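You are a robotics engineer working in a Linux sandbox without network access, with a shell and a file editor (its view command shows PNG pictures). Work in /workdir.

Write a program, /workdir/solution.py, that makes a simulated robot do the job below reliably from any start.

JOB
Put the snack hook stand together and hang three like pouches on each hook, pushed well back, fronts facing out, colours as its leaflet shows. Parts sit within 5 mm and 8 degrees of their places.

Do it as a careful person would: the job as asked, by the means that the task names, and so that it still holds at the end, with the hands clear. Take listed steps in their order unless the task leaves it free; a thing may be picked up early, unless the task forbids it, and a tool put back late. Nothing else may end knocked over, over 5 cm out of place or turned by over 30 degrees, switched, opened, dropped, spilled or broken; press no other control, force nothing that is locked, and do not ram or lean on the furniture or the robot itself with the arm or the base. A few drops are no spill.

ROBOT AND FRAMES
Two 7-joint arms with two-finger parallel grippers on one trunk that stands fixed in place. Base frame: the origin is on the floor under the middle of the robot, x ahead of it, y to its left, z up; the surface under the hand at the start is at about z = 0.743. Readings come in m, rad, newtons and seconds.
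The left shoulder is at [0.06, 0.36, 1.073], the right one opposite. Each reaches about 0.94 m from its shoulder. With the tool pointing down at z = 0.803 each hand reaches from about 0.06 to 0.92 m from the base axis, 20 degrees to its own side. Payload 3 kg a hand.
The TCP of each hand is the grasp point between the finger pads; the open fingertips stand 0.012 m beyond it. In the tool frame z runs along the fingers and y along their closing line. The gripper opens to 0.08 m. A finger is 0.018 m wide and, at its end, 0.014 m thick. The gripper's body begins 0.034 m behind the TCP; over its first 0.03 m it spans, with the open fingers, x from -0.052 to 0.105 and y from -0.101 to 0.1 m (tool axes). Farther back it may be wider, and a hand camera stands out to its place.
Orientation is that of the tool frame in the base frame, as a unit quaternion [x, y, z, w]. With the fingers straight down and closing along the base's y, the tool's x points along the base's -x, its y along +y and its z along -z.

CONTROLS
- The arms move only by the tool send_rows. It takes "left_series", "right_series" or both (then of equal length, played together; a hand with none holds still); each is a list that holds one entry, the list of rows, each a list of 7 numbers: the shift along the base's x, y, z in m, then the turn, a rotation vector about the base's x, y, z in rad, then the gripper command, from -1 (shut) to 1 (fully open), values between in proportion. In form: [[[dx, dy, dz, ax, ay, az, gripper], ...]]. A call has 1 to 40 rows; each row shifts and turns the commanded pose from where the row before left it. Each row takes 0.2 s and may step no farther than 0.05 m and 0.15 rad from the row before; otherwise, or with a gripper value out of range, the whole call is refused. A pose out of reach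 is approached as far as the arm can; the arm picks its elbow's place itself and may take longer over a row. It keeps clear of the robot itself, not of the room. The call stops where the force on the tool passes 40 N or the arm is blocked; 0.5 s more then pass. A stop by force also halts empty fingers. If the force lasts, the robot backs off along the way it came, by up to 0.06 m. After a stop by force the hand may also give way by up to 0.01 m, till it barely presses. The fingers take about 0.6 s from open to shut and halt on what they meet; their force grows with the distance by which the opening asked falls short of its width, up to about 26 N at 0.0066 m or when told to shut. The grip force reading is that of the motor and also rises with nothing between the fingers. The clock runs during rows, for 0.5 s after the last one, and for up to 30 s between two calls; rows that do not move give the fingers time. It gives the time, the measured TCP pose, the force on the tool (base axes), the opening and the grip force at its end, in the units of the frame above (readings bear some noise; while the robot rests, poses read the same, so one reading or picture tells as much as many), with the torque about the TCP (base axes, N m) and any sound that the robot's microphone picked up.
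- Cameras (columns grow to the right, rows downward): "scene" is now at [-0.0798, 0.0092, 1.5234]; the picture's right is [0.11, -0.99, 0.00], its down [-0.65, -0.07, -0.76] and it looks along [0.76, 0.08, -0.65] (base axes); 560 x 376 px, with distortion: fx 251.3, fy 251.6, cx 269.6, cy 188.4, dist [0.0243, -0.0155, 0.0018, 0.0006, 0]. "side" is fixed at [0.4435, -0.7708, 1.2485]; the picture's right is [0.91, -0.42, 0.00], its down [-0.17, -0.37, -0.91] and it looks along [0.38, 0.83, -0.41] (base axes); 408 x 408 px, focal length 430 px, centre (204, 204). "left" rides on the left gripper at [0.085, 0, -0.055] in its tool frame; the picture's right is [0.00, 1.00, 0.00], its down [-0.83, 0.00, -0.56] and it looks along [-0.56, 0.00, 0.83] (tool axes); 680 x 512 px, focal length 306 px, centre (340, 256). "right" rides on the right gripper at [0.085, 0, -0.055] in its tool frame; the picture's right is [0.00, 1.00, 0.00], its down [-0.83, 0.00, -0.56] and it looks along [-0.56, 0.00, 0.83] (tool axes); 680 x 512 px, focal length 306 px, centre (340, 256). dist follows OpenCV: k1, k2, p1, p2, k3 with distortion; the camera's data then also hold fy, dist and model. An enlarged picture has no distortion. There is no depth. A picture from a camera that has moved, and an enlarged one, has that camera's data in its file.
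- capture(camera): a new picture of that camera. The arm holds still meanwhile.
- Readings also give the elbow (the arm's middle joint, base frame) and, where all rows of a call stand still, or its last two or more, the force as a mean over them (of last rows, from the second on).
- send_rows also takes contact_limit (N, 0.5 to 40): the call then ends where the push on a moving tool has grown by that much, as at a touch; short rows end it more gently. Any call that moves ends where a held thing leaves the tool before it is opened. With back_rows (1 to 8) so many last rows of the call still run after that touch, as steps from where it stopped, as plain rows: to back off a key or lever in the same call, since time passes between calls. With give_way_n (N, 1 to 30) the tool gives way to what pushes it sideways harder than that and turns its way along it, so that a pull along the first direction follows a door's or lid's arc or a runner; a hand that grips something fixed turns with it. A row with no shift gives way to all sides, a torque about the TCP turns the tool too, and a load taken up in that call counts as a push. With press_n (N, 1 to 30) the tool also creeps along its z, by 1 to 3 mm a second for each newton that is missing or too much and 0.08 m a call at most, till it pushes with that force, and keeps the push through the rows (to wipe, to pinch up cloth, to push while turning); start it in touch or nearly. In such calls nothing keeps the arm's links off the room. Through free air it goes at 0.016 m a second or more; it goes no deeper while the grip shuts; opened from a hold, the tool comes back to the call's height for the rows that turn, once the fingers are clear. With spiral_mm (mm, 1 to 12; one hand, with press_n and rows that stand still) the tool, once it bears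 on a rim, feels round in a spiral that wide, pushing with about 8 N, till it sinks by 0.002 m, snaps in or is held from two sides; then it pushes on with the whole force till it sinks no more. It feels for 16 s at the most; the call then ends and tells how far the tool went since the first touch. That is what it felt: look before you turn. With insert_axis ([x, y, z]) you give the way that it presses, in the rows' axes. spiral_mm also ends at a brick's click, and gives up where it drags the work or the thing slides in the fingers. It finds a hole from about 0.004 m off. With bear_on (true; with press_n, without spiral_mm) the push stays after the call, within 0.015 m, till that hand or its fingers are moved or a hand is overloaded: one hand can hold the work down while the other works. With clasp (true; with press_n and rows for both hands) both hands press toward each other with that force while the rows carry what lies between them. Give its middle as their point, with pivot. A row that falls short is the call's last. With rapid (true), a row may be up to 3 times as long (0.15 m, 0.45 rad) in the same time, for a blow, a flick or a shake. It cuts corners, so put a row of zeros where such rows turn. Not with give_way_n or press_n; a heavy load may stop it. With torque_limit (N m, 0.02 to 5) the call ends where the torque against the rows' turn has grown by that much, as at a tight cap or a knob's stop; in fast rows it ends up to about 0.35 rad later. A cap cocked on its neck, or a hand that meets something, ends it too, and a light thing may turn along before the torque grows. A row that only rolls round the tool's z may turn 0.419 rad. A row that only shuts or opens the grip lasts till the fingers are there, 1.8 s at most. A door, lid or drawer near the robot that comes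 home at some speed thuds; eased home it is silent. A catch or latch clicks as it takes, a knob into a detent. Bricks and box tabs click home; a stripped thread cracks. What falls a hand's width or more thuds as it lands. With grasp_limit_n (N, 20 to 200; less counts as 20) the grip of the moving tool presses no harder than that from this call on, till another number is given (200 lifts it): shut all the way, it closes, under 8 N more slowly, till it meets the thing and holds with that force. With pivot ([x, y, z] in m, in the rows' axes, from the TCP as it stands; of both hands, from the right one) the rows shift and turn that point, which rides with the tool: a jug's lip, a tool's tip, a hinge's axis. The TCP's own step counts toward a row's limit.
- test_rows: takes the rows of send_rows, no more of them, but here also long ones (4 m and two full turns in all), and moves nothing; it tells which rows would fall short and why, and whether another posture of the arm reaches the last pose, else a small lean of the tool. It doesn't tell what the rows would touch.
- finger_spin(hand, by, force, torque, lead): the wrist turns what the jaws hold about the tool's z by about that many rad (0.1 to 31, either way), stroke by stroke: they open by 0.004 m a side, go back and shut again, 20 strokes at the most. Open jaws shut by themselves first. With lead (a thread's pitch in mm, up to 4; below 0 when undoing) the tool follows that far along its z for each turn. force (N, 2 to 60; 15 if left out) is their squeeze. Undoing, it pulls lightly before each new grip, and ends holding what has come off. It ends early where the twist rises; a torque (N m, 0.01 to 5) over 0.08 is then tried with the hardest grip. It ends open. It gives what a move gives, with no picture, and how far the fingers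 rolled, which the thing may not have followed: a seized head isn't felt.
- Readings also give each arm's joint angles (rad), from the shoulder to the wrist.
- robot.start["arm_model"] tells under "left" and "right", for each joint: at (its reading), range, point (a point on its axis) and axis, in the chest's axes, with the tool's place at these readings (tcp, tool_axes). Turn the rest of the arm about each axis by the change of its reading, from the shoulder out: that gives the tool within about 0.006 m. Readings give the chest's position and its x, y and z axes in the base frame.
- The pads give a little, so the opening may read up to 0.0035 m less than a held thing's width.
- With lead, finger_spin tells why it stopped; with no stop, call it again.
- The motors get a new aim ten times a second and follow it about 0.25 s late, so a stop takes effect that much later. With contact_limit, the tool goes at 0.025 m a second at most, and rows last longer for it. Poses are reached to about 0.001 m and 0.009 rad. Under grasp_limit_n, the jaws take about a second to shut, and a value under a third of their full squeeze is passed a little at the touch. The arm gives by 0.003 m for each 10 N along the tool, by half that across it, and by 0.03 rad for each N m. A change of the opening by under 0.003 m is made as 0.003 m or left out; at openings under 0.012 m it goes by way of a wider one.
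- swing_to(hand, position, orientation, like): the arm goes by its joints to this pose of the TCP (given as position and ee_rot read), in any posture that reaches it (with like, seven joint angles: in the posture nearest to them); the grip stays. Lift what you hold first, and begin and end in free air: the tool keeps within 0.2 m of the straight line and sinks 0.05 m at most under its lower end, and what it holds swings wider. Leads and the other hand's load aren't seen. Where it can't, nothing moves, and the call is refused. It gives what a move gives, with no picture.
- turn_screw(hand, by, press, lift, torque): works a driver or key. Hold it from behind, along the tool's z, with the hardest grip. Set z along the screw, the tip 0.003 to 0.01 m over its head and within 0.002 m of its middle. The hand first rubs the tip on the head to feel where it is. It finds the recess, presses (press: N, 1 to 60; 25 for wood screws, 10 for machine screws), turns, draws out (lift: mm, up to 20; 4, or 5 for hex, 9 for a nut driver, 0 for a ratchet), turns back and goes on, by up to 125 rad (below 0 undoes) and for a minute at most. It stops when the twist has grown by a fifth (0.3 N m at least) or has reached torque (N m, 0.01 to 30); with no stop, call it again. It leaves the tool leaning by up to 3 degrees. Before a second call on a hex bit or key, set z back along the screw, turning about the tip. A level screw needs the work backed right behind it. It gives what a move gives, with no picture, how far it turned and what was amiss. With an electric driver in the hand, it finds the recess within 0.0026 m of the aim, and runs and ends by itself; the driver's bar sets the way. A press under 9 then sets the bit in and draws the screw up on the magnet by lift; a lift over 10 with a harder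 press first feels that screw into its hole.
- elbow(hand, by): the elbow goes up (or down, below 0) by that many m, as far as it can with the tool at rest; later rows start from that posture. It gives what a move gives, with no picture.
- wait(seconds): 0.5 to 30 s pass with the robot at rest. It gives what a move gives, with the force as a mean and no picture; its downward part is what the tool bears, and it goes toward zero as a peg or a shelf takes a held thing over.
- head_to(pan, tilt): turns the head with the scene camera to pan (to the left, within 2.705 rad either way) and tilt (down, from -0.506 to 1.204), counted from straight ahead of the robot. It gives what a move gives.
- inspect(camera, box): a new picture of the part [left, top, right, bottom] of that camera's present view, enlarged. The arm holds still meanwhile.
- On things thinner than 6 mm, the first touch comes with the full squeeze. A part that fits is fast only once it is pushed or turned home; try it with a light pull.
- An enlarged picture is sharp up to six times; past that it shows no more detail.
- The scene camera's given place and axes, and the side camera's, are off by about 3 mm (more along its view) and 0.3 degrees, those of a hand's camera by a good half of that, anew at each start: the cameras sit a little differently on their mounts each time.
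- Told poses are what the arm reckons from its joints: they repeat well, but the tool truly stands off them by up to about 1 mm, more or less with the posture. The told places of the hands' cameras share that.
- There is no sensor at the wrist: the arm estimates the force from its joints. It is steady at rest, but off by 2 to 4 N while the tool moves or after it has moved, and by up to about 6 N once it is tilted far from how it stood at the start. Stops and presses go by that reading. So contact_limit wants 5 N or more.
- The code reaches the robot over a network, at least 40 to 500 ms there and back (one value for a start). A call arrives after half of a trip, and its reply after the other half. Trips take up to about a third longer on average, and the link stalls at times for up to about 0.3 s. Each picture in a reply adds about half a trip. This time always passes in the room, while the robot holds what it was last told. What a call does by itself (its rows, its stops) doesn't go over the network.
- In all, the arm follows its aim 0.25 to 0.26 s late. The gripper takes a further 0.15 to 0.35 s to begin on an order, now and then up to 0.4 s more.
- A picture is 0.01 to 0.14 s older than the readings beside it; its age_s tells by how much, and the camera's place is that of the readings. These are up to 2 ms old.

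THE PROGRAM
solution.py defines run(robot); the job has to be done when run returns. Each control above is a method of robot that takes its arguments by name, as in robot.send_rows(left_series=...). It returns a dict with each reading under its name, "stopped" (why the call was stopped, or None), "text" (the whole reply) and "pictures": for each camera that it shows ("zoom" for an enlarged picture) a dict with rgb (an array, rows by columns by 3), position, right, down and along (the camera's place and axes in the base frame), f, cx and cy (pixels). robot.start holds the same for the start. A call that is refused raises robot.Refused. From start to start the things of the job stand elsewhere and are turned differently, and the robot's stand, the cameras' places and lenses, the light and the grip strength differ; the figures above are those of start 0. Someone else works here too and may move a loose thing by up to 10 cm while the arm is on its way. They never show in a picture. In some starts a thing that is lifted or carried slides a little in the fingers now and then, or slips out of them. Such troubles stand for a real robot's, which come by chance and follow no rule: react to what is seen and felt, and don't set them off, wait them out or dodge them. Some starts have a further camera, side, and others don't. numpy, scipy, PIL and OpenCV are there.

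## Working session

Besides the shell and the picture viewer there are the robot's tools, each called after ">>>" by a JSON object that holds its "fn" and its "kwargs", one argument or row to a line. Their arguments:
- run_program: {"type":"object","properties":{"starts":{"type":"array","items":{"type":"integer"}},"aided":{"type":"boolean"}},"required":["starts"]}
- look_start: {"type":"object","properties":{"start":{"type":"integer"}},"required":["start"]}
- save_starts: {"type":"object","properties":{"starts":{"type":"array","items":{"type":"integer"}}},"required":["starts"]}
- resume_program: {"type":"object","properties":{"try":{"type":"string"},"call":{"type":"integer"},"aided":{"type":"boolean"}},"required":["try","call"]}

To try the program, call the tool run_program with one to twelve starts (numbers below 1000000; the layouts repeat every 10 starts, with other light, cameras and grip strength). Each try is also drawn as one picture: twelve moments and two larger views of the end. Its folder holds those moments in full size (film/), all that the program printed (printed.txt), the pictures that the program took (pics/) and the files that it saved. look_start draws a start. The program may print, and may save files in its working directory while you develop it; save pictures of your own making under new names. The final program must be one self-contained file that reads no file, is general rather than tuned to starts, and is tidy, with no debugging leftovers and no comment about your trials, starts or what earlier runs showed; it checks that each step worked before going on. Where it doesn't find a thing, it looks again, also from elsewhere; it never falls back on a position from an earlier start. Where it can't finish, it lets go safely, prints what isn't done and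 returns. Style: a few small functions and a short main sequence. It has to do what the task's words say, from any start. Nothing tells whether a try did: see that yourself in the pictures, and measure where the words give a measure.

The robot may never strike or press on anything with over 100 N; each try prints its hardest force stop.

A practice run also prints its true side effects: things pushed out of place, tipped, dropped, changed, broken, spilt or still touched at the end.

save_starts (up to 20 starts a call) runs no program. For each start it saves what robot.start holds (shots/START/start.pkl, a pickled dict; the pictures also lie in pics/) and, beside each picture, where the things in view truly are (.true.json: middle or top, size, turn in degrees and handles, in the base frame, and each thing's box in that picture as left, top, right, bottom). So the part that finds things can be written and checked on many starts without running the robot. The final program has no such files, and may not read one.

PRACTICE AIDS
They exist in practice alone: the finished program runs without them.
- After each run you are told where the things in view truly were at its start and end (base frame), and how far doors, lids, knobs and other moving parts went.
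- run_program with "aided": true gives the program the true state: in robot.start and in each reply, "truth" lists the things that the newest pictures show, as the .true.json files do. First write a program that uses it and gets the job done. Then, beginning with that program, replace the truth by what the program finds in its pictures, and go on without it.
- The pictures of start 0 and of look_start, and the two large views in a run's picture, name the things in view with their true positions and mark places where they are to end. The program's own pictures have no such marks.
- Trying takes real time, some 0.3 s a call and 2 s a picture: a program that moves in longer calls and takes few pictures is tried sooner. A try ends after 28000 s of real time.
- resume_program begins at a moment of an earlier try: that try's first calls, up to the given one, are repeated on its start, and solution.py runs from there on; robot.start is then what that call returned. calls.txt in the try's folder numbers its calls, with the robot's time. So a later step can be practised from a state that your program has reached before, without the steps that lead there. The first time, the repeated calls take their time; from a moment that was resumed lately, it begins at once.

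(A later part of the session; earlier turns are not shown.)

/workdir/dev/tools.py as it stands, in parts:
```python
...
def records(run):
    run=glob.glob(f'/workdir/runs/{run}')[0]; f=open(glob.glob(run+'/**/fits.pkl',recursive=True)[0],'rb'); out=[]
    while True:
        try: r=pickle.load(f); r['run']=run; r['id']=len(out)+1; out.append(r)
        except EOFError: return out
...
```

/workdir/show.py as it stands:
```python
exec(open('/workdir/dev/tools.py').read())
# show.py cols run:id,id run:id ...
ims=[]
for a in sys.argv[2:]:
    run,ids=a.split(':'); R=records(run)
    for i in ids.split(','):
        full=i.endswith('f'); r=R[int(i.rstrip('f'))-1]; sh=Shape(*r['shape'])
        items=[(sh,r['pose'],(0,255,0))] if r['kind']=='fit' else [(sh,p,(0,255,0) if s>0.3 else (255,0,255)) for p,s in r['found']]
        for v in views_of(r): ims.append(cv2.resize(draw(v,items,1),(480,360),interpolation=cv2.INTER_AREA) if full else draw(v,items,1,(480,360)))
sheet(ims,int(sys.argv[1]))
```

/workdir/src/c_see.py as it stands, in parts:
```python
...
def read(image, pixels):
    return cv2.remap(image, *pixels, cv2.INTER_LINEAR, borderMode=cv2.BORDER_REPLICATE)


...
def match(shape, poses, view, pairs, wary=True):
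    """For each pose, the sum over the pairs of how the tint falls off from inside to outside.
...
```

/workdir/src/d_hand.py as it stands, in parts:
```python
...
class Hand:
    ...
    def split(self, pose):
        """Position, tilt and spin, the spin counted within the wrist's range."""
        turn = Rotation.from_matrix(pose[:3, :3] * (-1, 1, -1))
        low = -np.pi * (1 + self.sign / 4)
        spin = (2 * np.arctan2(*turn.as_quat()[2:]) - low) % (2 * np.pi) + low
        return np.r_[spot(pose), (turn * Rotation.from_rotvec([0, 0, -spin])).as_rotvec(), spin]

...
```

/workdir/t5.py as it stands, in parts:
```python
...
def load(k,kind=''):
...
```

```bash
cd /workdir && sed -n '/Plan #159/,$p' runs/033_start73/printed.txt | grep -v "^ *$" | grep -vE "survey|RANK.*search" | sed -E 's/  */ /g; s/\[ /[/g' | cut -c1-230 | head -90
```

```text
Plan #159 34s upright right w16 from [691. 9. 24.] tilt 96 tool 4 -> [710. -375.] yaw 0 tilt 89 tool 8
 #160 230s R make_ready/shift/grip n3 p[523.9 125.1 1031.6] F[-1. -1.9 1.9] w37.4 J[0.5 0.4 0.4 1.6 -0.4 1.1 1.6] 
 #161 234s R make_ready/shift/travel n16 p[697. 86.9 1026.6] F[-1.6 -0.1 -1. ] w37.4 J[0.3 0.9 0.6 1. -0.5 1.3 -0.7] 
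 #162 236s R make_ready/shift/travel n5 p[695.7 87. 807.9] F[-1.9 0.2 1.2] w37.4 J[0.3 1.1 0.6 1.1 -0.6 0.9 -0.6] 
 #163 237s R make_ready/shift/trim n1 p[696.1 87. 805.3] F[-1.9 0.4 1.9] w37.4 J[0.3 1.1 0.6 1.1 -0.6 1. -0.6] 
 #164 238s R make_ready/shift/trim n1 p[695.8 87.1 806.9] F[-1.7 -0.3 1.7] w37.4 J[0.3 1.1 0.6 1.1 -0.6 1. -0.6] 
 #165 243s R make_ready/shift/<genexpr> n18 p[697.4 88.3 771.1] F[-1.9 -0.5 2.8] w37.4 J[0.3 1.2 0.5 1.1 -0.6 0.9 -0.6] 
 #166 244s R make_ready/shift/<genexpr> n3 p[698.8 88.7 765.2] F[-2.1 0.5 2.8] w37.4 J[0.3 1.2 0.5 1.1 -0.6 0.9 -0.6] 
 #167 246s R shift/take/grip n3 p[698.9 88.7 765.5] F[-1.9 0.6 1.4] w15.4 J[0.3 1.2 0.5 1.1 -0.6 0.9 -0.6] 
 #168 248s R make_ready/shift/rise n5 p[699.2 88.5 800.6] F[-1. -1.4 0.7] w15.4 J[0.3 1.2 0.5 1.1 -0.6 1. -0.6] 
 #169 249s R shift/put_down/travel n4 p[698.1 89.1 892.8] F[-1. -0.3 -0.3] w15.4 J[0.2 1. 0.6 1.1 -0.6 1.1 -0.6] 
 #170 253s R shift/put_down/travel n16 p[630.9 -373.6 892.3] F[0.1 0.6 -0.1] w15.4 J[-0.9 0.7 1. 2. -0.7 1.1 -2.7] 
 #171 255s R shift/put_down/travel n4 p[630.9 -373.3 793.1] F[-1.5 0.6 0.3] w15.4 J[-0.8 0.8 0.8 1.9 -0.8 0.9 -2.7] 
 #172 256s R put_down/feel/trim n1 p[630.8 -374.3 793.6] F[-1.7 0.5 0.7] w15.4 J[-0.8 0.8 0.8 2. -0.8 0.9 -2.7] 
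 #173 257s R put_down/feel/trim n1 p[630.2 -374.2 792.8] F[-1.1 0.6 0.8] w15.4 J[-0.8 0.8 0.8 1.9 -0.8 0.9 -2.7] 
 #174 258s R put_down/feel/trim n1 p[631.4 -373.3 793.5] F[-0.4 0.3 -0.6] w15.4 J[-0.8 0.8 0.8 1.9 -0.8 0.9 -2.7] 
 #175 263s R shift/put_down/feel n21 p[631.7 -373.5 755.4] F[-0.7 0.1 3.1] w15.4 J[-0.8 0.9 0.8 1.9 -0.8 0.9 -2.6] STOP touch 
 #176 264s R shift/put_down/rise n1 p[630.8 -373.7 756.7] F[0.2 0.1 0.6] w15.4 J[-0.8 0.9 0.8 1.9 -0.8 0.9 -2.7] 
 #177 266s R put_down/release/grip n3 p[631. -373.6 756.6] F[0.2 0.2 0.8] w32.5 J[-0.8 0.9 0.8 1.9 -0.8 0.9 -2.7] 
 #178 268s R put_down/release/rise n5 p[630.6 -374. 791.5] F[-1.6 -0.1 -1.6] w32.5 J[-0.8 0.8 0.8 1.9 -0.8 0.9 -2.7] 
 #179 269s R examine/look_round/travel n5 p[630.8 -374.2 1002.2] F[-1.2 -0.2 -0.3] w32.5 J[-1.1 0.5 1.2 1.9 -0.5 1.2 -2.8] 
 #180 274s R examine/look_round/travel n20 p[541.2 -493.7 1020.8] F[-1.5 -0.7 1.9] w32.5 J[-1.4 -0.3 1.1 2.4 0.5 0.9 -1.3] 
 #181 276s R examine/look_round/grip n3 p[541.3 -493.7 1020.8] F[-1.2 -0.7 1.8] w79.4 J[-1.4 -0.3 1.1 2.4 0.5 0.9 -1.3] 
 #183 278s R look_round/travel/stand_aside n1 p[541.2 -494. 1027.1] F[-1. -0.3 0.8] w79.4 J[-1.4 -0.3 1. 2.4 0.5 0.9 -1.3] 
 #184 280s R look_round/travel/stand_aside n6 p[519.8 -519.9 1102.9] F[-0.6 -0.8 0.6] w79.4 J[-1.5 -0.5 1.1 2.2 0.4 1.2 -0.7] 
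 #185 untwist right
 #186 285s R examine/look_round/travel n5 p[652.8 -376.8 1085.9] F[-0.4 0. -1.3] w79.4 J[-0. 0.3 0. 1.5 -0. 1.6 -0. ] 
 #188 289s R examine/look_round/travel n8 p[541.8 -255.9 1018.8] F[-2.4 -0.8 1.2] w79.4 J[0.1 -0.1 0.1 2.4 -0.2 0.8 1. ] 
RANK 44 sightings upright 1s 0.34 0.33 0.32 0.29 0.25 at [809.3 -374. 751.4 -89.4 -26.2 89.8] errc[-1.7 -2. 2.6] tilt 89/90 yaw 0/0
RANK 45 sightings upright 2s 0.36 0.35 0.34 0.34 0.32 at [809.3 -374.1 752.1 -89.5 59.4 89.9] errc[-1.7 -2.1 3.3] tilt 89/90 yaw -179/0
RANK 46 sightings upright 2s 0.36 0.35 0.34 0.34 0.34 at [809.2 -374.1 752.2 -89.6 59. 89.8] errc[-1.8 -2.1 3.3] tilt 89/90 yaw -179/0
Plan #191 20s upright right w16 from [709. -375. 10.] tilt 89 tool 31 -> [710. -375.] yaw 0 tilt 89 tool 0
 #192 310s R make_ready/shift/grip n3 p[541.9 -255.9 1018.8] F[-2.3 -0.9 1.3] w38.1 J[0.1 -0.1 0.1 2.4 -0.2 0.8 1. ] 
 #193 311s R make_ready/shift/travel n1 p[541.5 -255.1 1027. ] F[-1.9 -0.8 0.5] w38.1 J[0.1 -0.2 0.1 2.4 -0.2 0.8 1. ] 
 #194 313s R make_ready/shift/travel n8 p[629.7 -358.4 1027.9] F[-2.9 1. 1.2] w38.1 J[0.1 0.2 0.1 2. -0.6 1.1 0.5] 
 #195 315s R make_ready/shift/travel n6 p[629.1 -356.7 797. ] F[-2.4 1.4 1.1] w38.1 J[0.1 0.6 0. 2. -0.8 0.8 0.8] 
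 #196 316s R make_ready/shift/trim n1 p[629.2 -358.3 796. ] F[-1.6 1.9 1. ] w38.1 J[0.1 0.6 0. 2. -0.8 0.8 0.8] 
 #197 317s R make_ready/shift/trim n1 p[628.9 -357.6 796.1] F[-1.5 0.8 0.6] w38.1 J[0.1 0.6 0. 2. -0.8 0.8 0.8] 
 #198 322s R make_ready/shift/<genexpr> n18 p[629.6 -374.8 769.2] F[-2.7 1. 1.4] w38.1 J[0.1 0.6 -0. 2. -0.9 0.7 0.8] STOP touch 
 #199 323s R make_ready/shift/rise n1 p[629.7 -374.9 770.2] F[-2.3 1.2 0.1] w38.1 J[0.1 0.6 -0. 2. -0.9 0.7 0.8] 
 #200 324s R shift/take/grip n3 p[629.8 -375.1 770.4] F[-2.5 1.5 0. ] w0.0 J[0.1 0.6 -0. 2. -0.8 0.7 0.8] 
Trouble with the right upright: the grasp missed the upright
Regroup #200
 #201 326s R free_fingers/release/grip n3 p[629.7 -375.1 770.3] F[-2.4 1.5 -0.1] w25.9 J[0.1 0.6 -0. 2. -0.8 0.7 0.8] 
 #202 328s R free_fingers/release/rise n5 p[628.9 -374.7 806. ] F[-2.6 0.4 -1. ] w25.9 J[0.1 0.6 -0. 2. -0.8 0.8 0.7] 
 #208 336s R track_down/look_round/travel n6 p[524.2 -311.8 1011. ] F[-0.8 1. 1.6] w25.9 J[0.1 -0.2 -0. 2.5 0.1 0.7 -0.6] 
 #209 338s R track_down/look_round/grip n3 p[524.4 -311.9 1011.1] F[-1.1 0.8 1.6] w79.8 J[0.1 -0.2 -0. 2.5 0.1 0.7 -0.6] 
 #211 342s R track_down/look_round/travel n8 p[637.4 -194.3 1077.6] F[-1.4 0.4 -0.2] w79.8 J[0.2 0.4 0.1 1.5 0.1 1.6 0.2] 
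 #213 345s R track_down/look_round/travel n8 p[525.7 -74.8 1011. ] F[-0.8 -0.1 1.2] w79.8 J[0.4 0. 0.1 2.2 -0.2 0.8 1.3] 
RANK 49 sightings upright 2s 0.58 0.58 0.40 0.38 0.34 at [811.2 -374.8 747.7 94.4 -51.8 -89.8] errc[0.5 -1.8 -1.1] tilt 89/90 yaw 4/7
 #215 355s R examine/look_round/travel n10 p[543.8 -499.7 1016.7] F[-0.5 -0.1 1.6] w79.8 J[0.2 -0.1 -0.5 2.4 0.1 0.8 -1. ] 
 #217 358s R examine/look_round/travel n8 p[655.5 -382.6 1082.4] F[-0.6 -0.8 -0.4] w79.8 J[0.3 0.4 -0.4 1.5 0.1 1.6 -0.1] 
 #219 361s R examine/look_round/travel n8 p[542.6 -265.1 1016.8] F[-1.8 -1.3 0. ] w79.8 J[0.5 -0.2 -0.3 2.4 -0.2 0.8 1. ] 
RANK 50 sightings upright 1s 0.38 0.35 0.35 0.35 0.27 at [810.3 -372.4 748.8 -85. 2.1 90. ] errc[-0.4 -0.1 -0.2] tilt 90/90 yaw -175/7
RANK 51 sightings upright 2s 0.38 0.38 0.37 0.36 0.35 at [810.2 -372.4 748.9 95. 87.8 -90.1] errc[-0.4 -0.1 -0.1] tilt 90/90 yaw -174/7
RANK 52 sightings upright 2s 0.38 0.38 0.37 0.36 0.35 at [810.2 -372.3 748.9 94.5 87.8 -90.5] errc[-0.4 -0.1 -0.1] tilt 90/90 yaw -174/7
Plan #222 9s upright right w16 from [711. -381. 7.] tilt 90 tool 45 -> [660. -300.] yaw -29 tilt 0 tool 45
 #223 376s R make_ready/shift/grip n3 p[542.6 -265.3 1016.9] F[-1.5 -0.7 0.5] w37.4 J[0.5 -0.2 -0.3 2.4 -0.2 0.8 1. ] 
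 #224 377s R make_ready/shift/travel n1 p[542.5 -265.2 1026.9] F[-1.2 -0.7 1.3] w37.4 J[0.5 -0.2 -0.2 2.4 -0.2 0.8 1. ] 
 #225 384s R make_ready/shift/travel n31 p[607.7 -392.2 1027.3] F[-3.2 0.2 1.2] w37.4 J[1.3 -0.2 -1.5 2.6 -0.8 -0.2 -2.7] 
 #226 386s R make_ready/shift/travel n6 p[607.9 -392. 886.4] F[-2.4 -0.6 2.2] w37.4 J[2.4 -0.5 -2.5 2.6 -0. -0.6 -3.5] !!REACH row 4 (row 4: joint 6 at its end (1 is at the shoulder); short by 0.019 m and 0.0 rad)
 #227 387s R make_ready/shift/travel n3 p[609. -392.5 877.6] F[-1.6 0.6 1.9] w37.4 J[2.3 -0.5 -2.4 2.6 0.1 -0.6 -3.6] !!REACH row 1 (row 1: joint 6, 7 at its end (1 is at the shoulder); short by 0.024 m and 0.017 rad)
 #228 388s R make_ready/shift/trim n7 p[609.9 -393.5 866.4] F[-2.9 0.3 2.2] w37.4 J[2.3 -0.6 -2.4 2.6 0.1 -0.6 -3.7] !!REACH row 2 (row 2: joint 6, 7 at its end (1 is at the shoulder); short by 0.015 m and 0.017 rad)
 #229 389s R make_ready/shift/trim n6 p[610.7 -393.6 860.5] F[-2.5 0. 3.4] w37.4 J[2.3 -0.6 -2.4 2.5 0.1 -0.6 -3.7] !!REACH row 1 (row 1: joint 6, 7 at its end (1 is at the shoulder); short by 0.008 m and 0.017 rad)
 #230 390s R make_ready/shift/trim n5 p[611. -394.6 854.4] F[-1.9 -0.8 3.3] w37.4 J[2.3 -0.6 -2.4 2.5 0.1 -0.6 -3.7] !!REACH row 1 (row 1: joint 6, 7 at its end (1 is at the shoulder); short by 0.009 m and 0.017 rad)
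Trouble with the right upright: the right hand fell short
Regroup #230
 #231 392s R overlook/travel/stand_aside n4 p[611.2 -393.7 1026.8] F[-2.4 -0.9 1.2] w37.4 J[1.3 -0.2 -1.5 2.6 -0.6 -0.1 -2.9] 
 #232 399s R overlook/travel/stand_aside n28 p[518.3 -519.4 1103.4] F[0.4 0.5 0.9] w37.4 J[0.3 -0.3 -0.6 2.2 -0.2 1.1 -0.2] 
Plan #237 2s upright right w16 from [711. -381. 7.] tilt 90 tool 36 -> [660. -300.] yaw -29 tilt 0 tool 54
 #238 412s R make_ready/shift/travel n27 p[612.3 -390.2 1028.3] F[-2.2 0.9 2.2] w37.4 J[1.1 -0.2 -1.1 2.5 -0.1 0.1 -3.3] 
 #239 414s R make_ready/shift/travel n6 p[609.9 -390.7 791.3] F[-1.7 -0.5 1.1] w37.4 J[2.6 -0.7 -2.7 2.5 0.1 -0.5 -3.6] 
 #240 415s R make_ready/shift/trim n1 p[611. -391.3 791. ] F[-2.3 -0.1 1.2] w37.4 J[2.6 -0.7 -2.7 2.5 0.1 -0.5 -3.6] 
 #241 416s R make_ready/shift/trim n1 p[610. -390.6 791.2] F[-1.7 -0.9 1. ] w37.4 J[2.6 -0.7 -2.7 2.5 0.1 -0.5 -3.6] 
 #242 417s R make_ready/shift/trim n1 p[610.8 -391.6 791.2] F[-1.9 -0.4 1.7] w37.4 J[2.6 -0.7 -2.7 2.5 0.1 -0.5 -3.6] 
 #243 422s R make_ready/shift/<genexpr> n18 p[630.5 -388.3 761.9] F[-1.6 -1.1 2.4] w37.4 J[2.7 -0.8 -2.7 2.3 0.1 -0.5 -3.6] 
 #244 423s R make_ready/shift/<genexpr> n3 p[630.7 -387.7 757.7] F[-0.9 0. 3.7] w37.4 J[2.6 -0.8 -2.7 2.3 0.1 -0.5 -3.6] 
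 #245 425s R shift/take/grip n3 p[630.5 -387.7 757.2] F[-2. 0.1 3.6] w15.7 J[2.6 -0.8 -2.7 2.3 0.1 -0.5 -3.6] 
 #246 427s R make_ready/shift/rise n5 p[630.8 -387.8 792.2] F[-2. 0.1 -1. ] w15.7 J[2.6 -0.7 -2.7 2.4 0.1 -0.5 -3.6] 
 #247 430s R shift/put_down/travel n30 p[640. -356. 855.] F[-1.5 0.3 -0.4] w15.7 J[2.9 -0.6 -2.7 2.4 0.7 -0.6 -2.6] !!REACH row 12 (row 12: joint 1, 6 at its end (1 is at the shoulder); short by 0.006 m and 0.122 rad)
 #248 431s R shift/put_down/travel n20 p[641.4 -352.9 864.3] F[-1.7 -0.8 -0.3] w15.7 J[2.8 -0.5 -2.6 2.3 0.8 -0.6 -2.5] !!REACH row 2 (row 2: joint 1, 6 at its end (1 is at the shoulder); short by 0.003 m and 0.07 rad)
 #249 432s R shift/put_down/travel n18 p[641.9 -351. 870.5] F[-2. -0.9 0.2] w15.7 J[2.8 -0.5 -2.6 2.3 0.9 -0.6 -2.5] !!REACH row 2 (row 2: joint 1, 6 at its end (1 is at the shoulder); short by 0.006 m and 0.122 rad)
 #250 433s R put_down/feel/trim n17 p[643.7 -348.9 876.3] F[-2.8 0.2 0.6] w15.7 J[2.8 -0.5 -2.6 2.3 1. -0.6 -2.4] !!REACH row 2 (row 2: joint 1, 6 at its end (1 is at the shoulder); short by 0.006 m and 0.122 rad)
 #251 434s R put_down/feel/trim n16 p[644.3 -347.7 883.2] F[-2.6 0.2 0.1] w15.7 J[2.9 -0.5 -2.6 2.3 1. -0.6 -2.3] !!REACH row 2 (row 2: joint 1, 6 at its end (1 is at the shoulder); short by 0.006 m and 0.122 rad)
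 #252 436s R put_down/feel/trim n16 p[645.3 -346.5 889.7] F[-2.7 0.5 -0.3] w15.7 J[2.9 -0.5 -2.6 2.3 1.1 -0.6 -2.2] !!REACH row 2 (row 2: joint 1, 6 at its end (1 is at the shoulder); short by 0.006 m and 0.122 rad)
Trouble with the right upright: the right hand fell short
Failed the right upright
 #253 437s R let_go/put_down/travel n15 p[645.2 -345.5 892.9] F[-3. -1.3 0.4] w15.7 J[2.8 -0.5 -2.5 2.3 1.1 -0.6 -2.2] !!REACH row 1 (row 1: joint 1, 6 at its end (1 is at the shoulder); short by 0.003 m and 0.052 rad)
 #254 438s R let_go/put_down/travel n14 p[646.3 -345.2 896.4] F[-3.1 -0.4 1.2] w15.7 J[2.9 -0.5 -2.6 2.3 1.1 -0.6 -2.2] !!REACH row 1 (row 1: joint 1, 6 at its end (1 is at the shoulder); short by 0.003 m and 0.052 rad)
 #255 439s R let_go/put_down/travel n14 p[646. -344.2 899. ] F[-2.6 -0.2 0.5] w15.7 J[2.8 -0.5 -2.5 2.3 1.1 -0.6 -2.1] !!REACH row 1 (row 1: joint 1, 6 at its end (1 is at the shoulder); short by 0.003 m and 0.052 rad)
```

```bash
cd /workdir && sed -n '/Plan #612/,/Plan #671/p' runs/033_start71/printed.txt | grep -v "^ *$" | grep -vE "survey|RANK.*search" | sed -E 's/  */ /g; s/\[ /[/g' | cut -c1-330 | grep -E "test|Plan" | head -20;  sed -n '/#112 /,/Plan #159/p' runs/033_start73/printed.txt | grep test | cut -c1-330 | head -8
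```

```text
Plan #612 11s yellow pouch right w66 from [729. -148. 6.] tilt 90 tool 2 -> [610. -150.] yaw 0 tilt 89 tool 0
 #640 test left hand would fall short: row 2, 3 (row 2: joint 1 at its end (1 is at the shoulder); short by 0.121 m and 0.052 rad; no clear posture reaches the last pose from here; it does with the tool turned by [-0.524, -0.017, 0.087] rad about the base axes)
Plan #642 18s yellow pouch right w66 from [611. -151. 5.] tilt 90 tool 9 -> [610. -150.] yaw 0 tilt 89 tool 8
 #669 test left hand would fall short: row 3, 4, 5 (row 3: the arm would meet the other arm; short by 0.039 m and 0.262 rad; no clear posture reaches the last pose from here; it does with the tool turned by [0.0, -0.262, -0.017] rad about the base axes)
Plan #671 16s yellow pouch right w66 from [610. -151. 5.] tilt 90 tool 3 -> [610. -150.] yaw 0 tilt 89 tool 0
  #134 test left hand would fall short: row 4 (row 4: the arm would meet the other arm; short by 0.244 m and 0.0 rad; no clear posture reaches the last pose from here; it does with the tool turned by [-0.035, -0.192, 0.175] rad about the base axes)
  #135 test left hand would fall short: row 4 (row 4: the arm would meet the other arm; short by 0.244 m and 0.0 rad; no clear posture reaches the last pose from here; it does with the tool turned by [-0.035, -0.192, 0.175] rad about the base axes)
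  #136 test left hand would fall short: row 4 (row 4: the arm would meet the other arm; short by 0.211 m and 0.0 rad; another posture of the arm reaches the last pose)
  #137 test left hand would fall short: row 3, 4 (row 3: the arm would meet the other arm; short by 0.02 m and 0.07 rad; no clear posture reaches the last pose from here; it does with the tool turned by [-0.209, -0.14, 0.087] rad about the base axes)
  #138 test left hand would fall short: row 4 (row 4: the arm would meet the other arm; short by 0.211 m and 0.0 rad; another posture of the arm reaches the last pose)
  #139 test left hand would fall short: row 3, 4 (row 3: the arm would meet the other arm; short by 0.051 m and 0.175 rad; no clear posture reaches the last pose from here; it does with the tool turned by [-0.209, -0.122, 0.105] rad about the base axes)
  #140 test left hand would fall short: row 3, 4 (row 3: the arm would meet the other arm; short by 0.051 m and 0.175 rad; no clear posture reaches the last pose from here; it does with the tool turned by [-0.209, -0.122, 0.105] rad about the base axes)
  #141 test left hand would fall short: row 3, 4 (row 3: the arm would meet the other arm; short by 0.01 m and 0.035 rad; another posture of the arm reaches the last pose)
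```

```bash
cd /workdir && python - <<'EOF'
import pickle,numpy as np
s=pickle.load(open('shots/0/start.pkl','rb'))
m=s['arm_model']
for h in ('left','right'):
    print(h, {k:v for k,v in m[h].items() if k!='joints'} if isinstance(m[h],dict) else '')
    for j in (m[h]['joints'] if isinstance(m[h],dict) else m[h]): print('  ',j)
EOF
cat > jstat.py <<'EOF'
import sys,re,glob,collections,numpy as np
D=collections.defaultdict(list)
for pat in sys.argv[1:]:
  for f in glob.glob(f'runs/{pat}/printed.txt'):
    for l in open(f):
        m=re.match(r'  #\d+ \d+s (\S) (\S+) n.* J\[([^\]]*)\]',l)
        if m: D[m[1],m[2].split('/')[-2] if '/' in m[2] else m[2]].append(list(map(float,m[3].split())))
for k,v in sorted(D.items()):
    v=np.array(v); print(*k,len(v),'q1 %.1f..%.1f q2 %.1f q3 %.1f..%.1f q4 %.1f q5 %.1f..%.1f q6 %.1f..%.1f q7 %.1f..%.1f'%(v[:,0].min(),v[:,0].max(),v[:,1].min(),v[:,2].min(),v[:,2].max(),v[:,3].max(),v[:,4].min(),v[:,4].max(),v[:,5].min(),v[:,5].max(),v[:,6].min(),v[:,6].max()))
EOF
python jstat.py 033_start70 033_start71 '031*'; cat runs/03[0-3]*/printed.txt | grep -oE "test (left|right) hand would fall short: row [0-9, ]* \(row [0-9]*: [^;]*" | sed -E 's/row [0-9, ]*//g' | sort | uniq -c | sort -rn | head -20
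```

```text
left {'at': [0.09268, 0.09407, 0.03473, 2.10068, -0.00401, 0.94684, 0.1295], 'range': [[-2.86234, 2.86234], [-1.72788, 1.72788], [-2.86234, 2.86234], [0.10472, 3.03687], [-2.86234, 2.86234], [-0.57596, 3.12414], [-3.64774, 2.07694]], 'point': [[0.06, 0.36, 0.0], [0.06, 0.36, 0.0], [0.0895, 0.3573, 0.3146], [0.171, 0.3468, 0.3069], [0.5279, 0.3007, 0.1495], [0.5279, 0.3007, 0.1495], [0.6152, 0.2893, 0.0425]], 'axis': [[0.0, 0.0, -1.0], [0.0925, 0.9957, 0.0], [-0.0935, 0.0087, -0.9956], [0.1268, 0.9919, -0.0033], [-0.8049, 0.1048, 0.5841], [0.1292, 0.9916, 0.0], [-0.0003, 0.0, 1.0]], 'slides': [False, False, False, False, False, False, False], 'tcp': [0.6152, 0.2893, -0.0575], 'tool_axes': [[-1.0, 0.0001, -0.0003], [0.0001, 1.0, 0.0], [0.0003, 0.0, -1.0]]}
L clear_hands 5 q1 -0.4..0.0 q2 -0.2 q3 -0.3..0.1 q4 2.2 q5 -0.1..-0.0 q6 1.1..1.2 q7 -0.3..-0.3
L draw_base_near 14 q1 0.2..0.6 q2 0.7 q3 -0.3..0.2 q4 2.0 q5 -0.2..0.3 q6 0.4..0.9 q7 -2.8..1.9
L feel 66 q1 -1.1..0.9 q2 0.5 q3 -0.4..1.2 q4 2.4 q5 -0.8..0.6 q6 -0.6..1.4 q7 -3.1..2.1
L fetch 50 q1 -0.5..1.1 q2 -0.8 q3 -0.7..0.8 q4 3.0 q5 -0.5..1.2 q6 0.0..1.7 q7 -2.2..1.3
L get_bearings 30 q1 0.1..0.4 q2 -0.1 q3 -0.1..0.1 q4 2.1 q5 -0.1..-0.0 q6 0.6..1.3 q7 0.1..0.6
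L hang_pouch 34 q1 -2.0..0.7 q2 -0.7 q3 -0.5..2.4 q4 2.4 q5 -0.9..0.6 q6 0.3..0.8 q7 0.2..1.1
L last_look 1 q1 -0.3..-0.3 q2 -0.3 q3 0.8..0.8 q4 2.6 q5 0.0..0.0 q6 0.4..0.4 q7 0.5..0.5
L look_round 55 q1 -2.2..1.0 q2 -1.0 q3 -0.9..2.0 q4 2.8 q5 -1.5..0.8 q6 0.5..1.9 q7 -1.5..1.9
L mount 43 q1 -0.3..1.0 q2 0.4 q3 -0.6..0.5 q4 2.1 q5 -0.4..1.2 q6 0.1..1.2 q7 -1.7..1.4
L overlook 48 q1 -1.2..0.8 q2 -0.3 q3 -0.7..1.1 q4 2.2 q5 -0.1..0.3 q6 1.0..1.4 q7 -2.8..1.9
L pick 109 q1 -0.5..0.7 q2 -0.6 q3 -1.0..0.5 q4 2.7 q5 -0.5..1.3 q6 -0.2..1.6 q7 -2.4..1.5
L push_back 80 q1 -1.8..0.8 q2 -0.8 q3 -0.7..2.3 q4 3.0 q5 -1.0..1.3 q6 0.1..0.7 q7 -1.2..1.2
L put_down 36 q1 -1.2..0.9 q2 -0.0 q3 -0.5..1.6 q4 2.5 q5 -2.1..0.9 q6 -0.6..1.6 q7 -3.3..2.1
L rake_base 9 q1 0.2..0.3 q2 0.9 q3 0.0..0.2 q4 1.3 q5 -0.2..-0.1 q6 0.9..1.1 q7 -2.9..-1.0
L release 36 q1 -1.1..1.0 q2 0.3 q3 -0.5..1.2 q4 2.4 q5 -2.0..1.2 q6 0.1..1.4 q7 -1.7..2.1
L seat 51 q1 -0.3..1.0 q2 0.4 q3 -0.6..0.5 q4 2.1 q5 -0.4..1.2 q6 0.2..1.2 q7 -1.6..1.4
L shift 60 q1 -1.1..0.2 q2 -0.8 q3 -0.3..1.2 q4 2.8 q5 -2.4..0.9 q6 -0.2..1.8 q7 -3.3..2.1
L slide_base 40 q1 0.2..0.6 q2 0.3 q3 -0.5..0.2 q4 2.0 q5 -0.1..0.3 q6 0.4..1.2 q7 1.6..2.0
L slide_with 8 q1 0.3..0.6 q2 0.5 q3 -0.4..-0.0 q4 2.1 q5 0.0..0.3 q6 0.5..0.8 q7 1.7..1.9
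L take 18 q1 -0.8..0.6 q2 0.3 q3 -0.7..0.8 q4 2.4 q5 -2.4..1.3 q6 -0.2..1.5 q7 -3.3..2.1
L travel 24 q1 -2.2..0.4 q2 -0.9 q3 -0.7..2.1 q4 2.2 q5 -0.6..0.8 q6 0.6..1.3 q7 -1.5..1.3
R clear_hands 5 q1 -0.2..0.2 q2 -0.2 q3 -0.5..-0.1 q4 2.2 q5 -0.1..-0.0 q6 1.1..1.2 q7 -0.3..-0.2
R draw_base_near 8 q1 0.0..0.1 q2 1.2 q3 0.5..0.6 q4 1.1 q5 -1.2..-0.8 q6 0.4..0.8 q7 -2.5..-2.2
R feel 88 q1 -0.1..1.0 q2 0.5 q3 -0.6..0.7 q4 2.3 q5 -1.1..0.3 q6 -0.5..0.9 q7 -3.0..2.1
R fetch 42 q1 -0.1..1.0 q2 -0.1 q3 -0.8..0.6 q4 2.4 q5 -0.6..0.7 q6 0.3..1.3 q7 -1.8..0.8
R find_pouches 5 q1 -0.6..-0.0 q2 0.1 q3 0.1..0.7 q4 1.9 q5 -0.1..-0.0 q6 1.2..1.2 q7 -0.3..-0.2
R hang_pouch 92 q1 0.3..1.1 q2 0.4 q3 -0.7..0.5 q4 1.9 q5 -0.1..0.9 q6 0.7..1.1 q7 -1.6..-0.9
R look_round 170 q1 -0.4..2.5 q2 -0.5 q3 -2.4..1.0 q4 2.8 q5 -0.4..0.6 q6 -0.1..1.9 q7 -2.8..1.7
R overlook 59 q1 -0.5..1.2 q2 -0.1 q3 -1.0..0.9 q4 2.3 q5 -0.2..0.7 q6 0.9..1.2 q7 -3.3..1.9
R pick 249 q1 -0.3..1.4 q2 -0.3 q3 -1.1..0.6 q4 2.3 q5 -0.2..1.0 q6 0.3..1.4 q7 -2.1..1.5
R push_back 34 q1 0.1..1.5 q2 -0.2 q3 -1.1..0.4 q4 2.1 q5 -0.1..0.8 q6 0.9..1.2 q7 -1.5..-0.4
R put_down 65 q1 -0.1..1.1 q2 0.5 q3 -0.6..0.5 q4 2.3 q5 -0.4..0.3 q6 -0.5..1.8 q7 -3.0..0.6
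R rake_base 12 q1 0.0..0.2 q2 1.1 q3 0.6..0.7 q4 1.2 q5 -1.2..-0.8 q6 0.5..1.0 q7 -2.7..-2.3
R read_leaflet 6 q1 -0.3..0.2 q2 0.1 q3 0.0..0.7 q4 2.0 q5 -0.4..-0.0 q6 0.7..0.8 q7 0.0..0.6
R release 102 q1 -0.1..1.0 q2 0.2 q3 -0.6..0.4 q4 2.3 q5 -0.4..0.8 q6 -0.5..1.1 q7 -3.3..0.6
R shift 227 q1 -0.3..1.3 q2 -0.2 q3 -0.7..0.8 q4 2.3 q5 -0.4..0.4 q6 0.4..2.1 q7 -3.4..1.5
R slide_base 40 q1 -0.5..0.6 q2 0.3 q3 -0.1..0.9 q4 2.0 q5 -0.6..0.1 q6 0.5..1.2 q7 1.8..2.1
R slide_with 8 q1 0.4..0.6 q2 0.6 q3 -0.2..-0.0 q4 2.0 q5 -0.1..0.1 q6 0.6..0.7 q7 1.8..1.9
R take 51 q1 -0.3..0.9 q2 0.6 q3 -0.7..0.5 q4 2.0 q5 -0.4..1.0 q6 0.3..1.7 q7 -3.3..0.9
R thread 52 q1 0.3..1.1 q2 0.5 q3 -0.6..0.4 q4 1.8 q5 -0.1..0.8 q6 0.7..1.0 q7 -1.6..-0.9
R travel 18 q1 -0.8..1.9 q2 -0.5 q3 -2.3..1.0 q4 2.4 q5 -0.7..0.2 q6 0.7..1.2 q7 -2.6..1.4
    925 test left hand would fall short: (: the arm would meet the other arm
      5 test left hand would fall short: (: joint 1 at its end (1 is at the shoulder)
      2 test right hand would fall short: (: the arm would meet the other arm
      1 test left hand would fall short: (: joint 5 at its end (1 is at the shoulder)
      1 test left hand would fall short: (: joint 2, 5 at its end (1 is at the shoulder)Traceback (most recent call last):
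  File "<stdin>", line 6, in <module>
KeyError: 'joints'
```

```bash
cd /workdir && python show.py 3 033_start73:46f,49f && grep -n "RANK" runs/033_start76/printed.txt | grep sight | sed -E 's/  */ /g' | cut -c1-170 | tail -32
```

```text
852:RANK 187 sightings green pouch 1s 0.19 0.19 0.16 0.15 0.15 at [1029. -455.7 759.3 -7.5 -43.4 164.2] errc[ 246.4 -576.4 -102.7] tilt 134/4 yaw 161/0 !!OFF
857:RANK 188 sightings green pouch 1s 0.60 0.19 0.03 0.02 0.00 at [736.4 142. 933.2 -4.2 -0.2 -4.1] err[-2.6 6. 0.2 -4.2 -0.2 -4.1] tilt 2 !!OFF
866:RANK 189 sightings green pouch 1s 0.24 0.22 0.00 0.00 0.00 at [715.9 133.4 930.5 1.1 -11.3 0.5] err[-23.1 -2.6 -2.5 1.1 -11.3 0.5] tilt 2 !!OFF
877:RANK 192 sightings green pouch 1s 0.63 0.41 0.03 0.02 0.01 at [719.3 143.1 936.4 14. -3.3 -3.3] err[-19.7 7.1 3.4 14. -3.3 -3.3] tilt 2 !!OFF
885:RANK 193 sightings green pouch 1s 0.69 0.25 0.11 0.10 0.09 at [737.9 134.9 924. 5.7 -1.9 -0.3] err[-1.1 -1.1 -9. 5.7 -1.9 -0.3] tilt 2 !!OFF
886:RANK 194 sightings green pouch 1s 0.22 0.19 0.18 0.15 0.00 at [792.2 145.6 935.8 0.9 -50. 152.8] errc[ 6.6 28.8 68.4] tilt 124/4 yaw 159/0 !!OFF
887:RANK 195 sightings green pouch 1s 0.23 0.18 0.17 0.16 0.00 at [791.8 145.8 935.8 1.1 -49.8 152.7] errc[ 6.3 29. 68.4] tilt 125/4 yaw 159/0 !!OFF
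891:RANK 196 sightings green pouch 2s 0.33 0.28 0.26 0.23 0.19 at [ 923.6 -367.8 861.3 -15.8 -48.9 -170.4] errc[ 134.9 -502. -2.8] tilt 130/4 yaw 171/0 !!OFF
899:RANK 197 sightings green pouch 2s 0.78 0.62 0.34 0.19 0.15 at [738.2 137.1 933. 2.5 2.2 0.7] err[-0.8 1.1 0. 2.5 2.2 0.7] tilt 2
906:RANK 198 sightings green pouch 0s 0.01 at [752. 132.9 934.2 77.8 -9. -59.5] errc[33. -7.6 20.7] tilt 59/4 yaw 62/0 !!OFF
907:RANK 199 sightings green pouch 1s 0.12 0.08 0.06 0.05 0.02 at [743.7 133.3 934.7 -44.6 -50.8 28. ] errc[22.8 -9. 18.7] tilt 56/4 yaw -22/0 !!OFF
908:RANK 200 sightings green pouch 1s 0.14 0.12 0.10 0.10 0.07 at [746.1 138.2 931.7 136.5 52.3 -21.8] errc[24. -7.9 15.3] tilt 55/4 yaw 154/0 !!OFF
912:RANK 201 sightings green pouch 1s 0.28 0.27 0.26 0.25 0.23 at [ 954.9 -228.2 848.1 -59.6 -2.9 58.7] errc[ 231.2 -346.6 -66.2] tilt 58/4 yaw -54/0 !!OFF
916:RANK 202 sightings green pouch 0s 0.14 at [ 988.9 -244.4 827.3 72.7 -34.7 -29.4] errc[ 259.4 -366.4 -95.5] tilt 44/4 yaw 54/0 !!OFF
917:RANK 203 sightings green pouch 2s 0.15 0.15 0.13 0.13 0.01 at [1040.9 -218.3 765.5 70. -35.4 151.9] errc[ 258.4 -368.1 -95.6] tilt 135/4 yaw -127/0 !!OFF
918:RANK 204 sightings green pouch 1s 0.15 0.15 0.13 0.13 0.01 at [1040.5 -219.4 764.9 67.7 -36.1 153.2] errc[ 258. -369. -96.1] tilt 136/4 yaw -128/0 !!OFF
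922:RANK 205 sightings green pouch 0s 0.12 at [ 994.7 -438.3 799.7 -7.1 -47.6 -20.1] errc[ 266.4 -592.7 -119.5] tilt 50/4 yaw -22/0 !!OFF
923:RANK 206 sightings green pouch 1s 0.22 0.19 0.17 0.13 0.12 at [1047.6 -473.3 747.4 -6.4 -47.4 159.5] errc[ 263.8 -591.1 -117.3] tilt 129/4 yaw 158/0 !!OFF
924:RANK 207 sightings green pouch 2s 0.20 0.19 0.17 0.17 0.16 at [1047.8 -473.3 748.3 171.6 47.9 -160.9] errc[ 264.1 -591. -116.5] tilt 129/4 yaw -22/0 !!OFF
929:RANK 208 sightings green pouch 1s 0.40 0.07 0.01 0.00 -0.00 at [717.3 144.6 939.3 13.5 -3.3 -3.8] err[-21.7 8.6 6.3 13.5 -3.3 -3.8] tilt 2 !!OFF
939:RANK 209 sightings green pouch 1s 0.30 0.28 0.01 0.00 0.00 at [722.5 135.2 929.7 -3.3 -8. -5.6] err[-16.5 -0.8 -3.3 -3.3 -8. -5.6] tilt 2 !!OFF
950:RANK 212 sightings green pouch 1s 0.80 0.67 0.02 0.02 0.02 at [738.8 140.7 933.8 -2.8 2.2 -3.9] err[-0.2 4.7 0.8 -2.8 2.2 -3.9] tilt 2 !!OFF
954:RANK 213 sightings green pouch 2s 0.28 0.27 0.26 0.25 0.24 at [ 935.5 -320.2 882.1 130.4 40.3 148.1] errc[ 147. -453. 17.9] tilt 130/4 yaw -27/0 !!OFF
959:RANK 214 sightings green pouch 2s 0.80 0.64 0.24 0.14 0.11 at [733.8 135.5 933.8 11.8 1.3 0.5] err[-5.2 -0.5 0.8 11.8 1.3 0.5] tilt 2 !!OFF
963:RANK 215 sightings green pouch 1s 0.34 0.27 0.25 0.24 0.23 at [ 982. -239.9 824.1 -110.9 44. 37.1] errc[ 258.7 -362.9 -92.6] tilt 54/4 yaw -138/0 !!OFF
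967:RANK 216 sightings green pouch 0s 0.13 at [ 987.5 -245.4 827.2 -108.9 40.9 26.4] errc[ 257.7 -363.8 -93.9] tilt 47/4 yaw -126/0 !!OFF
968:RANK 217 sightings green pouch 2s 0.18 0.15 0.13 0.12 0.02 at [ 987.6 -245.2 827.6 71.3 -40.1 -26.1] errc[ 257.4 -363.7 -93.9] tilt 46/4 yaw 53/0 !!OFF
969:RANK 218 sightings green pouch 2s 0.18 0.14 0.14 0.12 0.02 at [ 987.1 -245.6 828.1 -108.9 40.1 25.9] errc[ 256.9 -364.1 -93.4] tilt 46/4 yaw -126/0 !!OFF
974:RANK 219 sightings green pouch 1s 0.54 0.22 0.02 0.00 0.00 at [718.5 144.3 935.7 12.3 -4.2 -4.4] err[-20.5 8.3 2.7 12.3 -4.2 -4.4] tilt 2 !!OFF
981:RANK 220 sightings green pouch 1s 0.43 0.36 0.15 0.14 0.12 at [739.1 135.7 931.3 1.3 1.5 0.5] err[ 0.1 -0.3 -1.7 1.3 1.5 0.5] tilt 2
982:RANK 221 sightings green pouch 1s 0.37 0.37 0.36 0.35 0.25 at [ 748.2 142.3 936.5 -126.9 5.5 -124.9] errc[-20.4 25.6 71. ] tilt 124/2 yaw 45/0 !!OFF
983:RANK 222 sightings green pouch 1s 0.37 0.37 0.37 0.35 0.26 at [746.7 138.6 935.5 139.1 53.2 178.5] errc[-19.1 24.3 71.2] tilt 126/2 yaw -39/0 !!OFF
```

View /workdir/v/a.png

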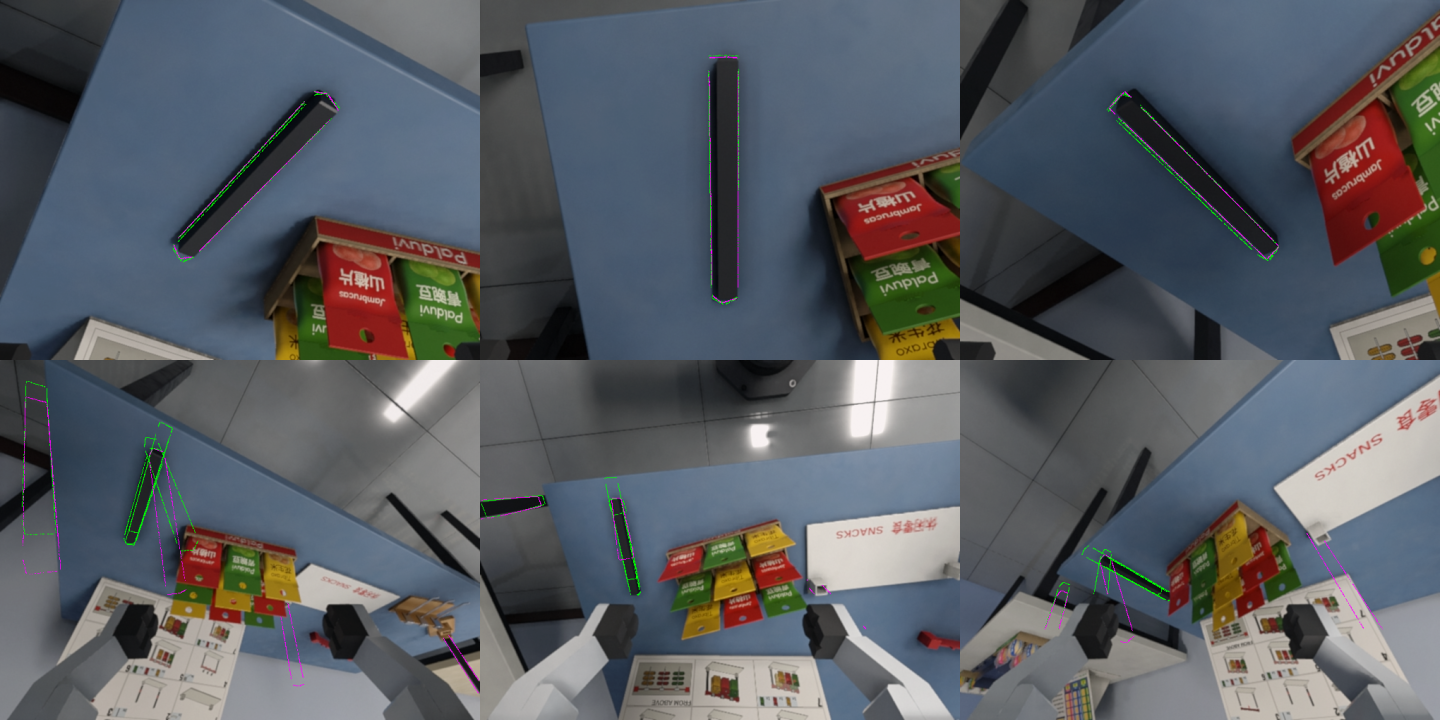

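```bash
cd /workdir && for f in runs/0{1,2,3}*/printed.txt; do grep -A3 "left the tool" $f | grep -A3 -v INJECTED | grep -B3 "^Trouble.*slipped" | grep -v INJECTED | awk -v f=$f '/left the tool/{w=$4; ok=1} /^Trouble/{ if(ok) print f, w, $0; ok=0}' ; done | sed -E 's/runs\///; s/\/printed.txt//; s/Trouble with[^:]*://; s/slipped.*//' | awk '{print}' | tail -50; ls runs | wc -l; sed -n '/== pouch 7 green 0/,/Regroup/p' runs/033_start76/printed.txt | sed -E 's/  */ /g' | cut -c1-200 | tail -8; ls runs/033_start76/ runs/033_start76/film
```

```text
017_start21 _run_module_as_main/_run_code/move Trouble it 
019_start29 _run_code/hang_pouch/move  it 
019_start34 fetch_bar/rise/move  it 
021_start47 _run_code/hang_pouch/move  it 
025_start47 _run_module_as_main/_run_code/move Trouble it 
029_start34 shift/put_down/travel  the cross bar 
029_start34 mount/seat/travel  the hook 
029_start34 fetch/pick/rise  the red pouch 
029_start41 fetch/pick/rise  the yellow pouch 
029_start41 hang_pouch/thread/travel  the red pouch 
029_start43 mount/seat/travel  the hook 
030_start54 fetch/pick/rise  the upright 
030_start54 hang_pouch/thread/trim  the green pouch 
030_start58 mount/seat/travel  the upright 
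030_start58 mount/seat/travel  the cross bar 
030_start58 fetch/travel/stand_aside  the green pouch 
032_start67 make_ready/shift/rise  the hook 
033_start73 mount/fetch/travel  the upright 
79
 #501 840s R fetch/pick/trim n1 p[ 881.9 -278.1 862.8] F[-2. 1.1 0.3] w28.0 J[ 0.1 1.2 -0.1 0.8 0.5 1.1 -1.3] 
 #502 842s R pick/take/grip n3 p[ 881.9 -277.9 863.1] F[-2.1 0.8 0.4] w2.2 J[ 0.1 1.2 -0.1 0.8 0.5 1.1 -1.3] 
 #503 844s R fetch/pick/rise n5 p[ 881.9 -277.7 917.9] F[-0.8 2. 0.6] w2.2 J[ 0.1 1.1 -0.1 0.8 0.4 1.1 -1.3] 
 #504 845s R hang_pouch/fetch/travel n1 p[ 861.8 -277.3 917.9] F[-0.5 0.8 -0.4] w2.2 J[ 0.2 1. -0.2 1. 0.5 1.1 -1.4] 
 #505 848s R hang_pouch/fetch/travel n9 p[ 632.6 -183.2 974.1] F[-1.5 1.7 0.4] w2.2 J[ 0.3 0.2 -0.1 2. 0.4 0.8 -1.6] 
 #508 854s R attempt/hang_pouch/thread n10 p[632.2 94.1 947.6] F[-1.1 2.1 1.2] w14.0 J[ 0.6 0.6 0. 1.6 0.4 0.8 -1.2] STOP !!INJECTED: the held thing left the tool 
Trouble with pouch 7 green 0: the green pouch slipped out of the fingers
Regroup #508
runs/033_start76/:
calls.txt
film
film.png
fits.pkl
pics
printed.txt
solution.py
states.pkl

runs/033_start76/film:
00_0s.png
01_47s.png
02_113s.png
03_188s.png
04_303s.png
05_470s.png
06_718s.png
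07_888s.png
08_1100s.png
09_1357s.png
10_1763s.png
11_2067s.png
```

```bash
cd /workdir && sed -n '/Regroup #508/,$p' runs/033_start76/printed.txt | grep -E "RANK|FIT" | head -4 | cut -c1-150; python - <<'EOF'
exec(open('/workdir/dev/tools.py').read())
R=records('033_start76')
ids=[r['id'] for r in R if r['views'][0]['n']>508][:3]; print(ids)
for i in ids:
    print([(t[2].round(),t[1]) for t in R[i-1]['truths']])
open('/tmp/ids','w').write('%df'%ids[2])
EOF
python show.py 3 033_start76:$(cat /tmp/ids),222f
```

```text
RANK 108 search base 0s 0.59 0.27 0.26 0.24 0.20 at [729.2  52.8 751.5  -0.7   0.    0. ] err[-2.8 -1.2  2.5  0.3  0.   0. ] tilt 0
FIT 109 survey base 0.59 at [729.2  52.8 751.5  -0.7   0.    0. ] d [ 0.1 -0.   0.  -0.   0.   0. ] err[-2.8 -1.3  2.5  0.3  0.   0. ] tilt 0
RANK 110 sightings green pouch 1s 0.64 0.49 0.02 0.02 0.01 at [739.1 140.  933.1  -2.3   1.5  -3.1] err[ 0.1  4.   0.1 -2.3  1.5 -3.1] tilt 2
RANK 111 sightings green pouch 0s 0.66 at [739.2 135.2 928.9   3.1  -0.4  -0.2] err[ 0.2 -0.8 -4.1  3.1 -0.4 -0.2] tilt 2
[108, 109, 110]
[(array([732.,  54., 768.]), 0)]
[(array([732.,  54., 768.]), 0)]
[(array([757., 136., 892.]), 4), (array([739., 136., 890.]), 2), (array([302.,   2.,  17.]), 95)]
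```

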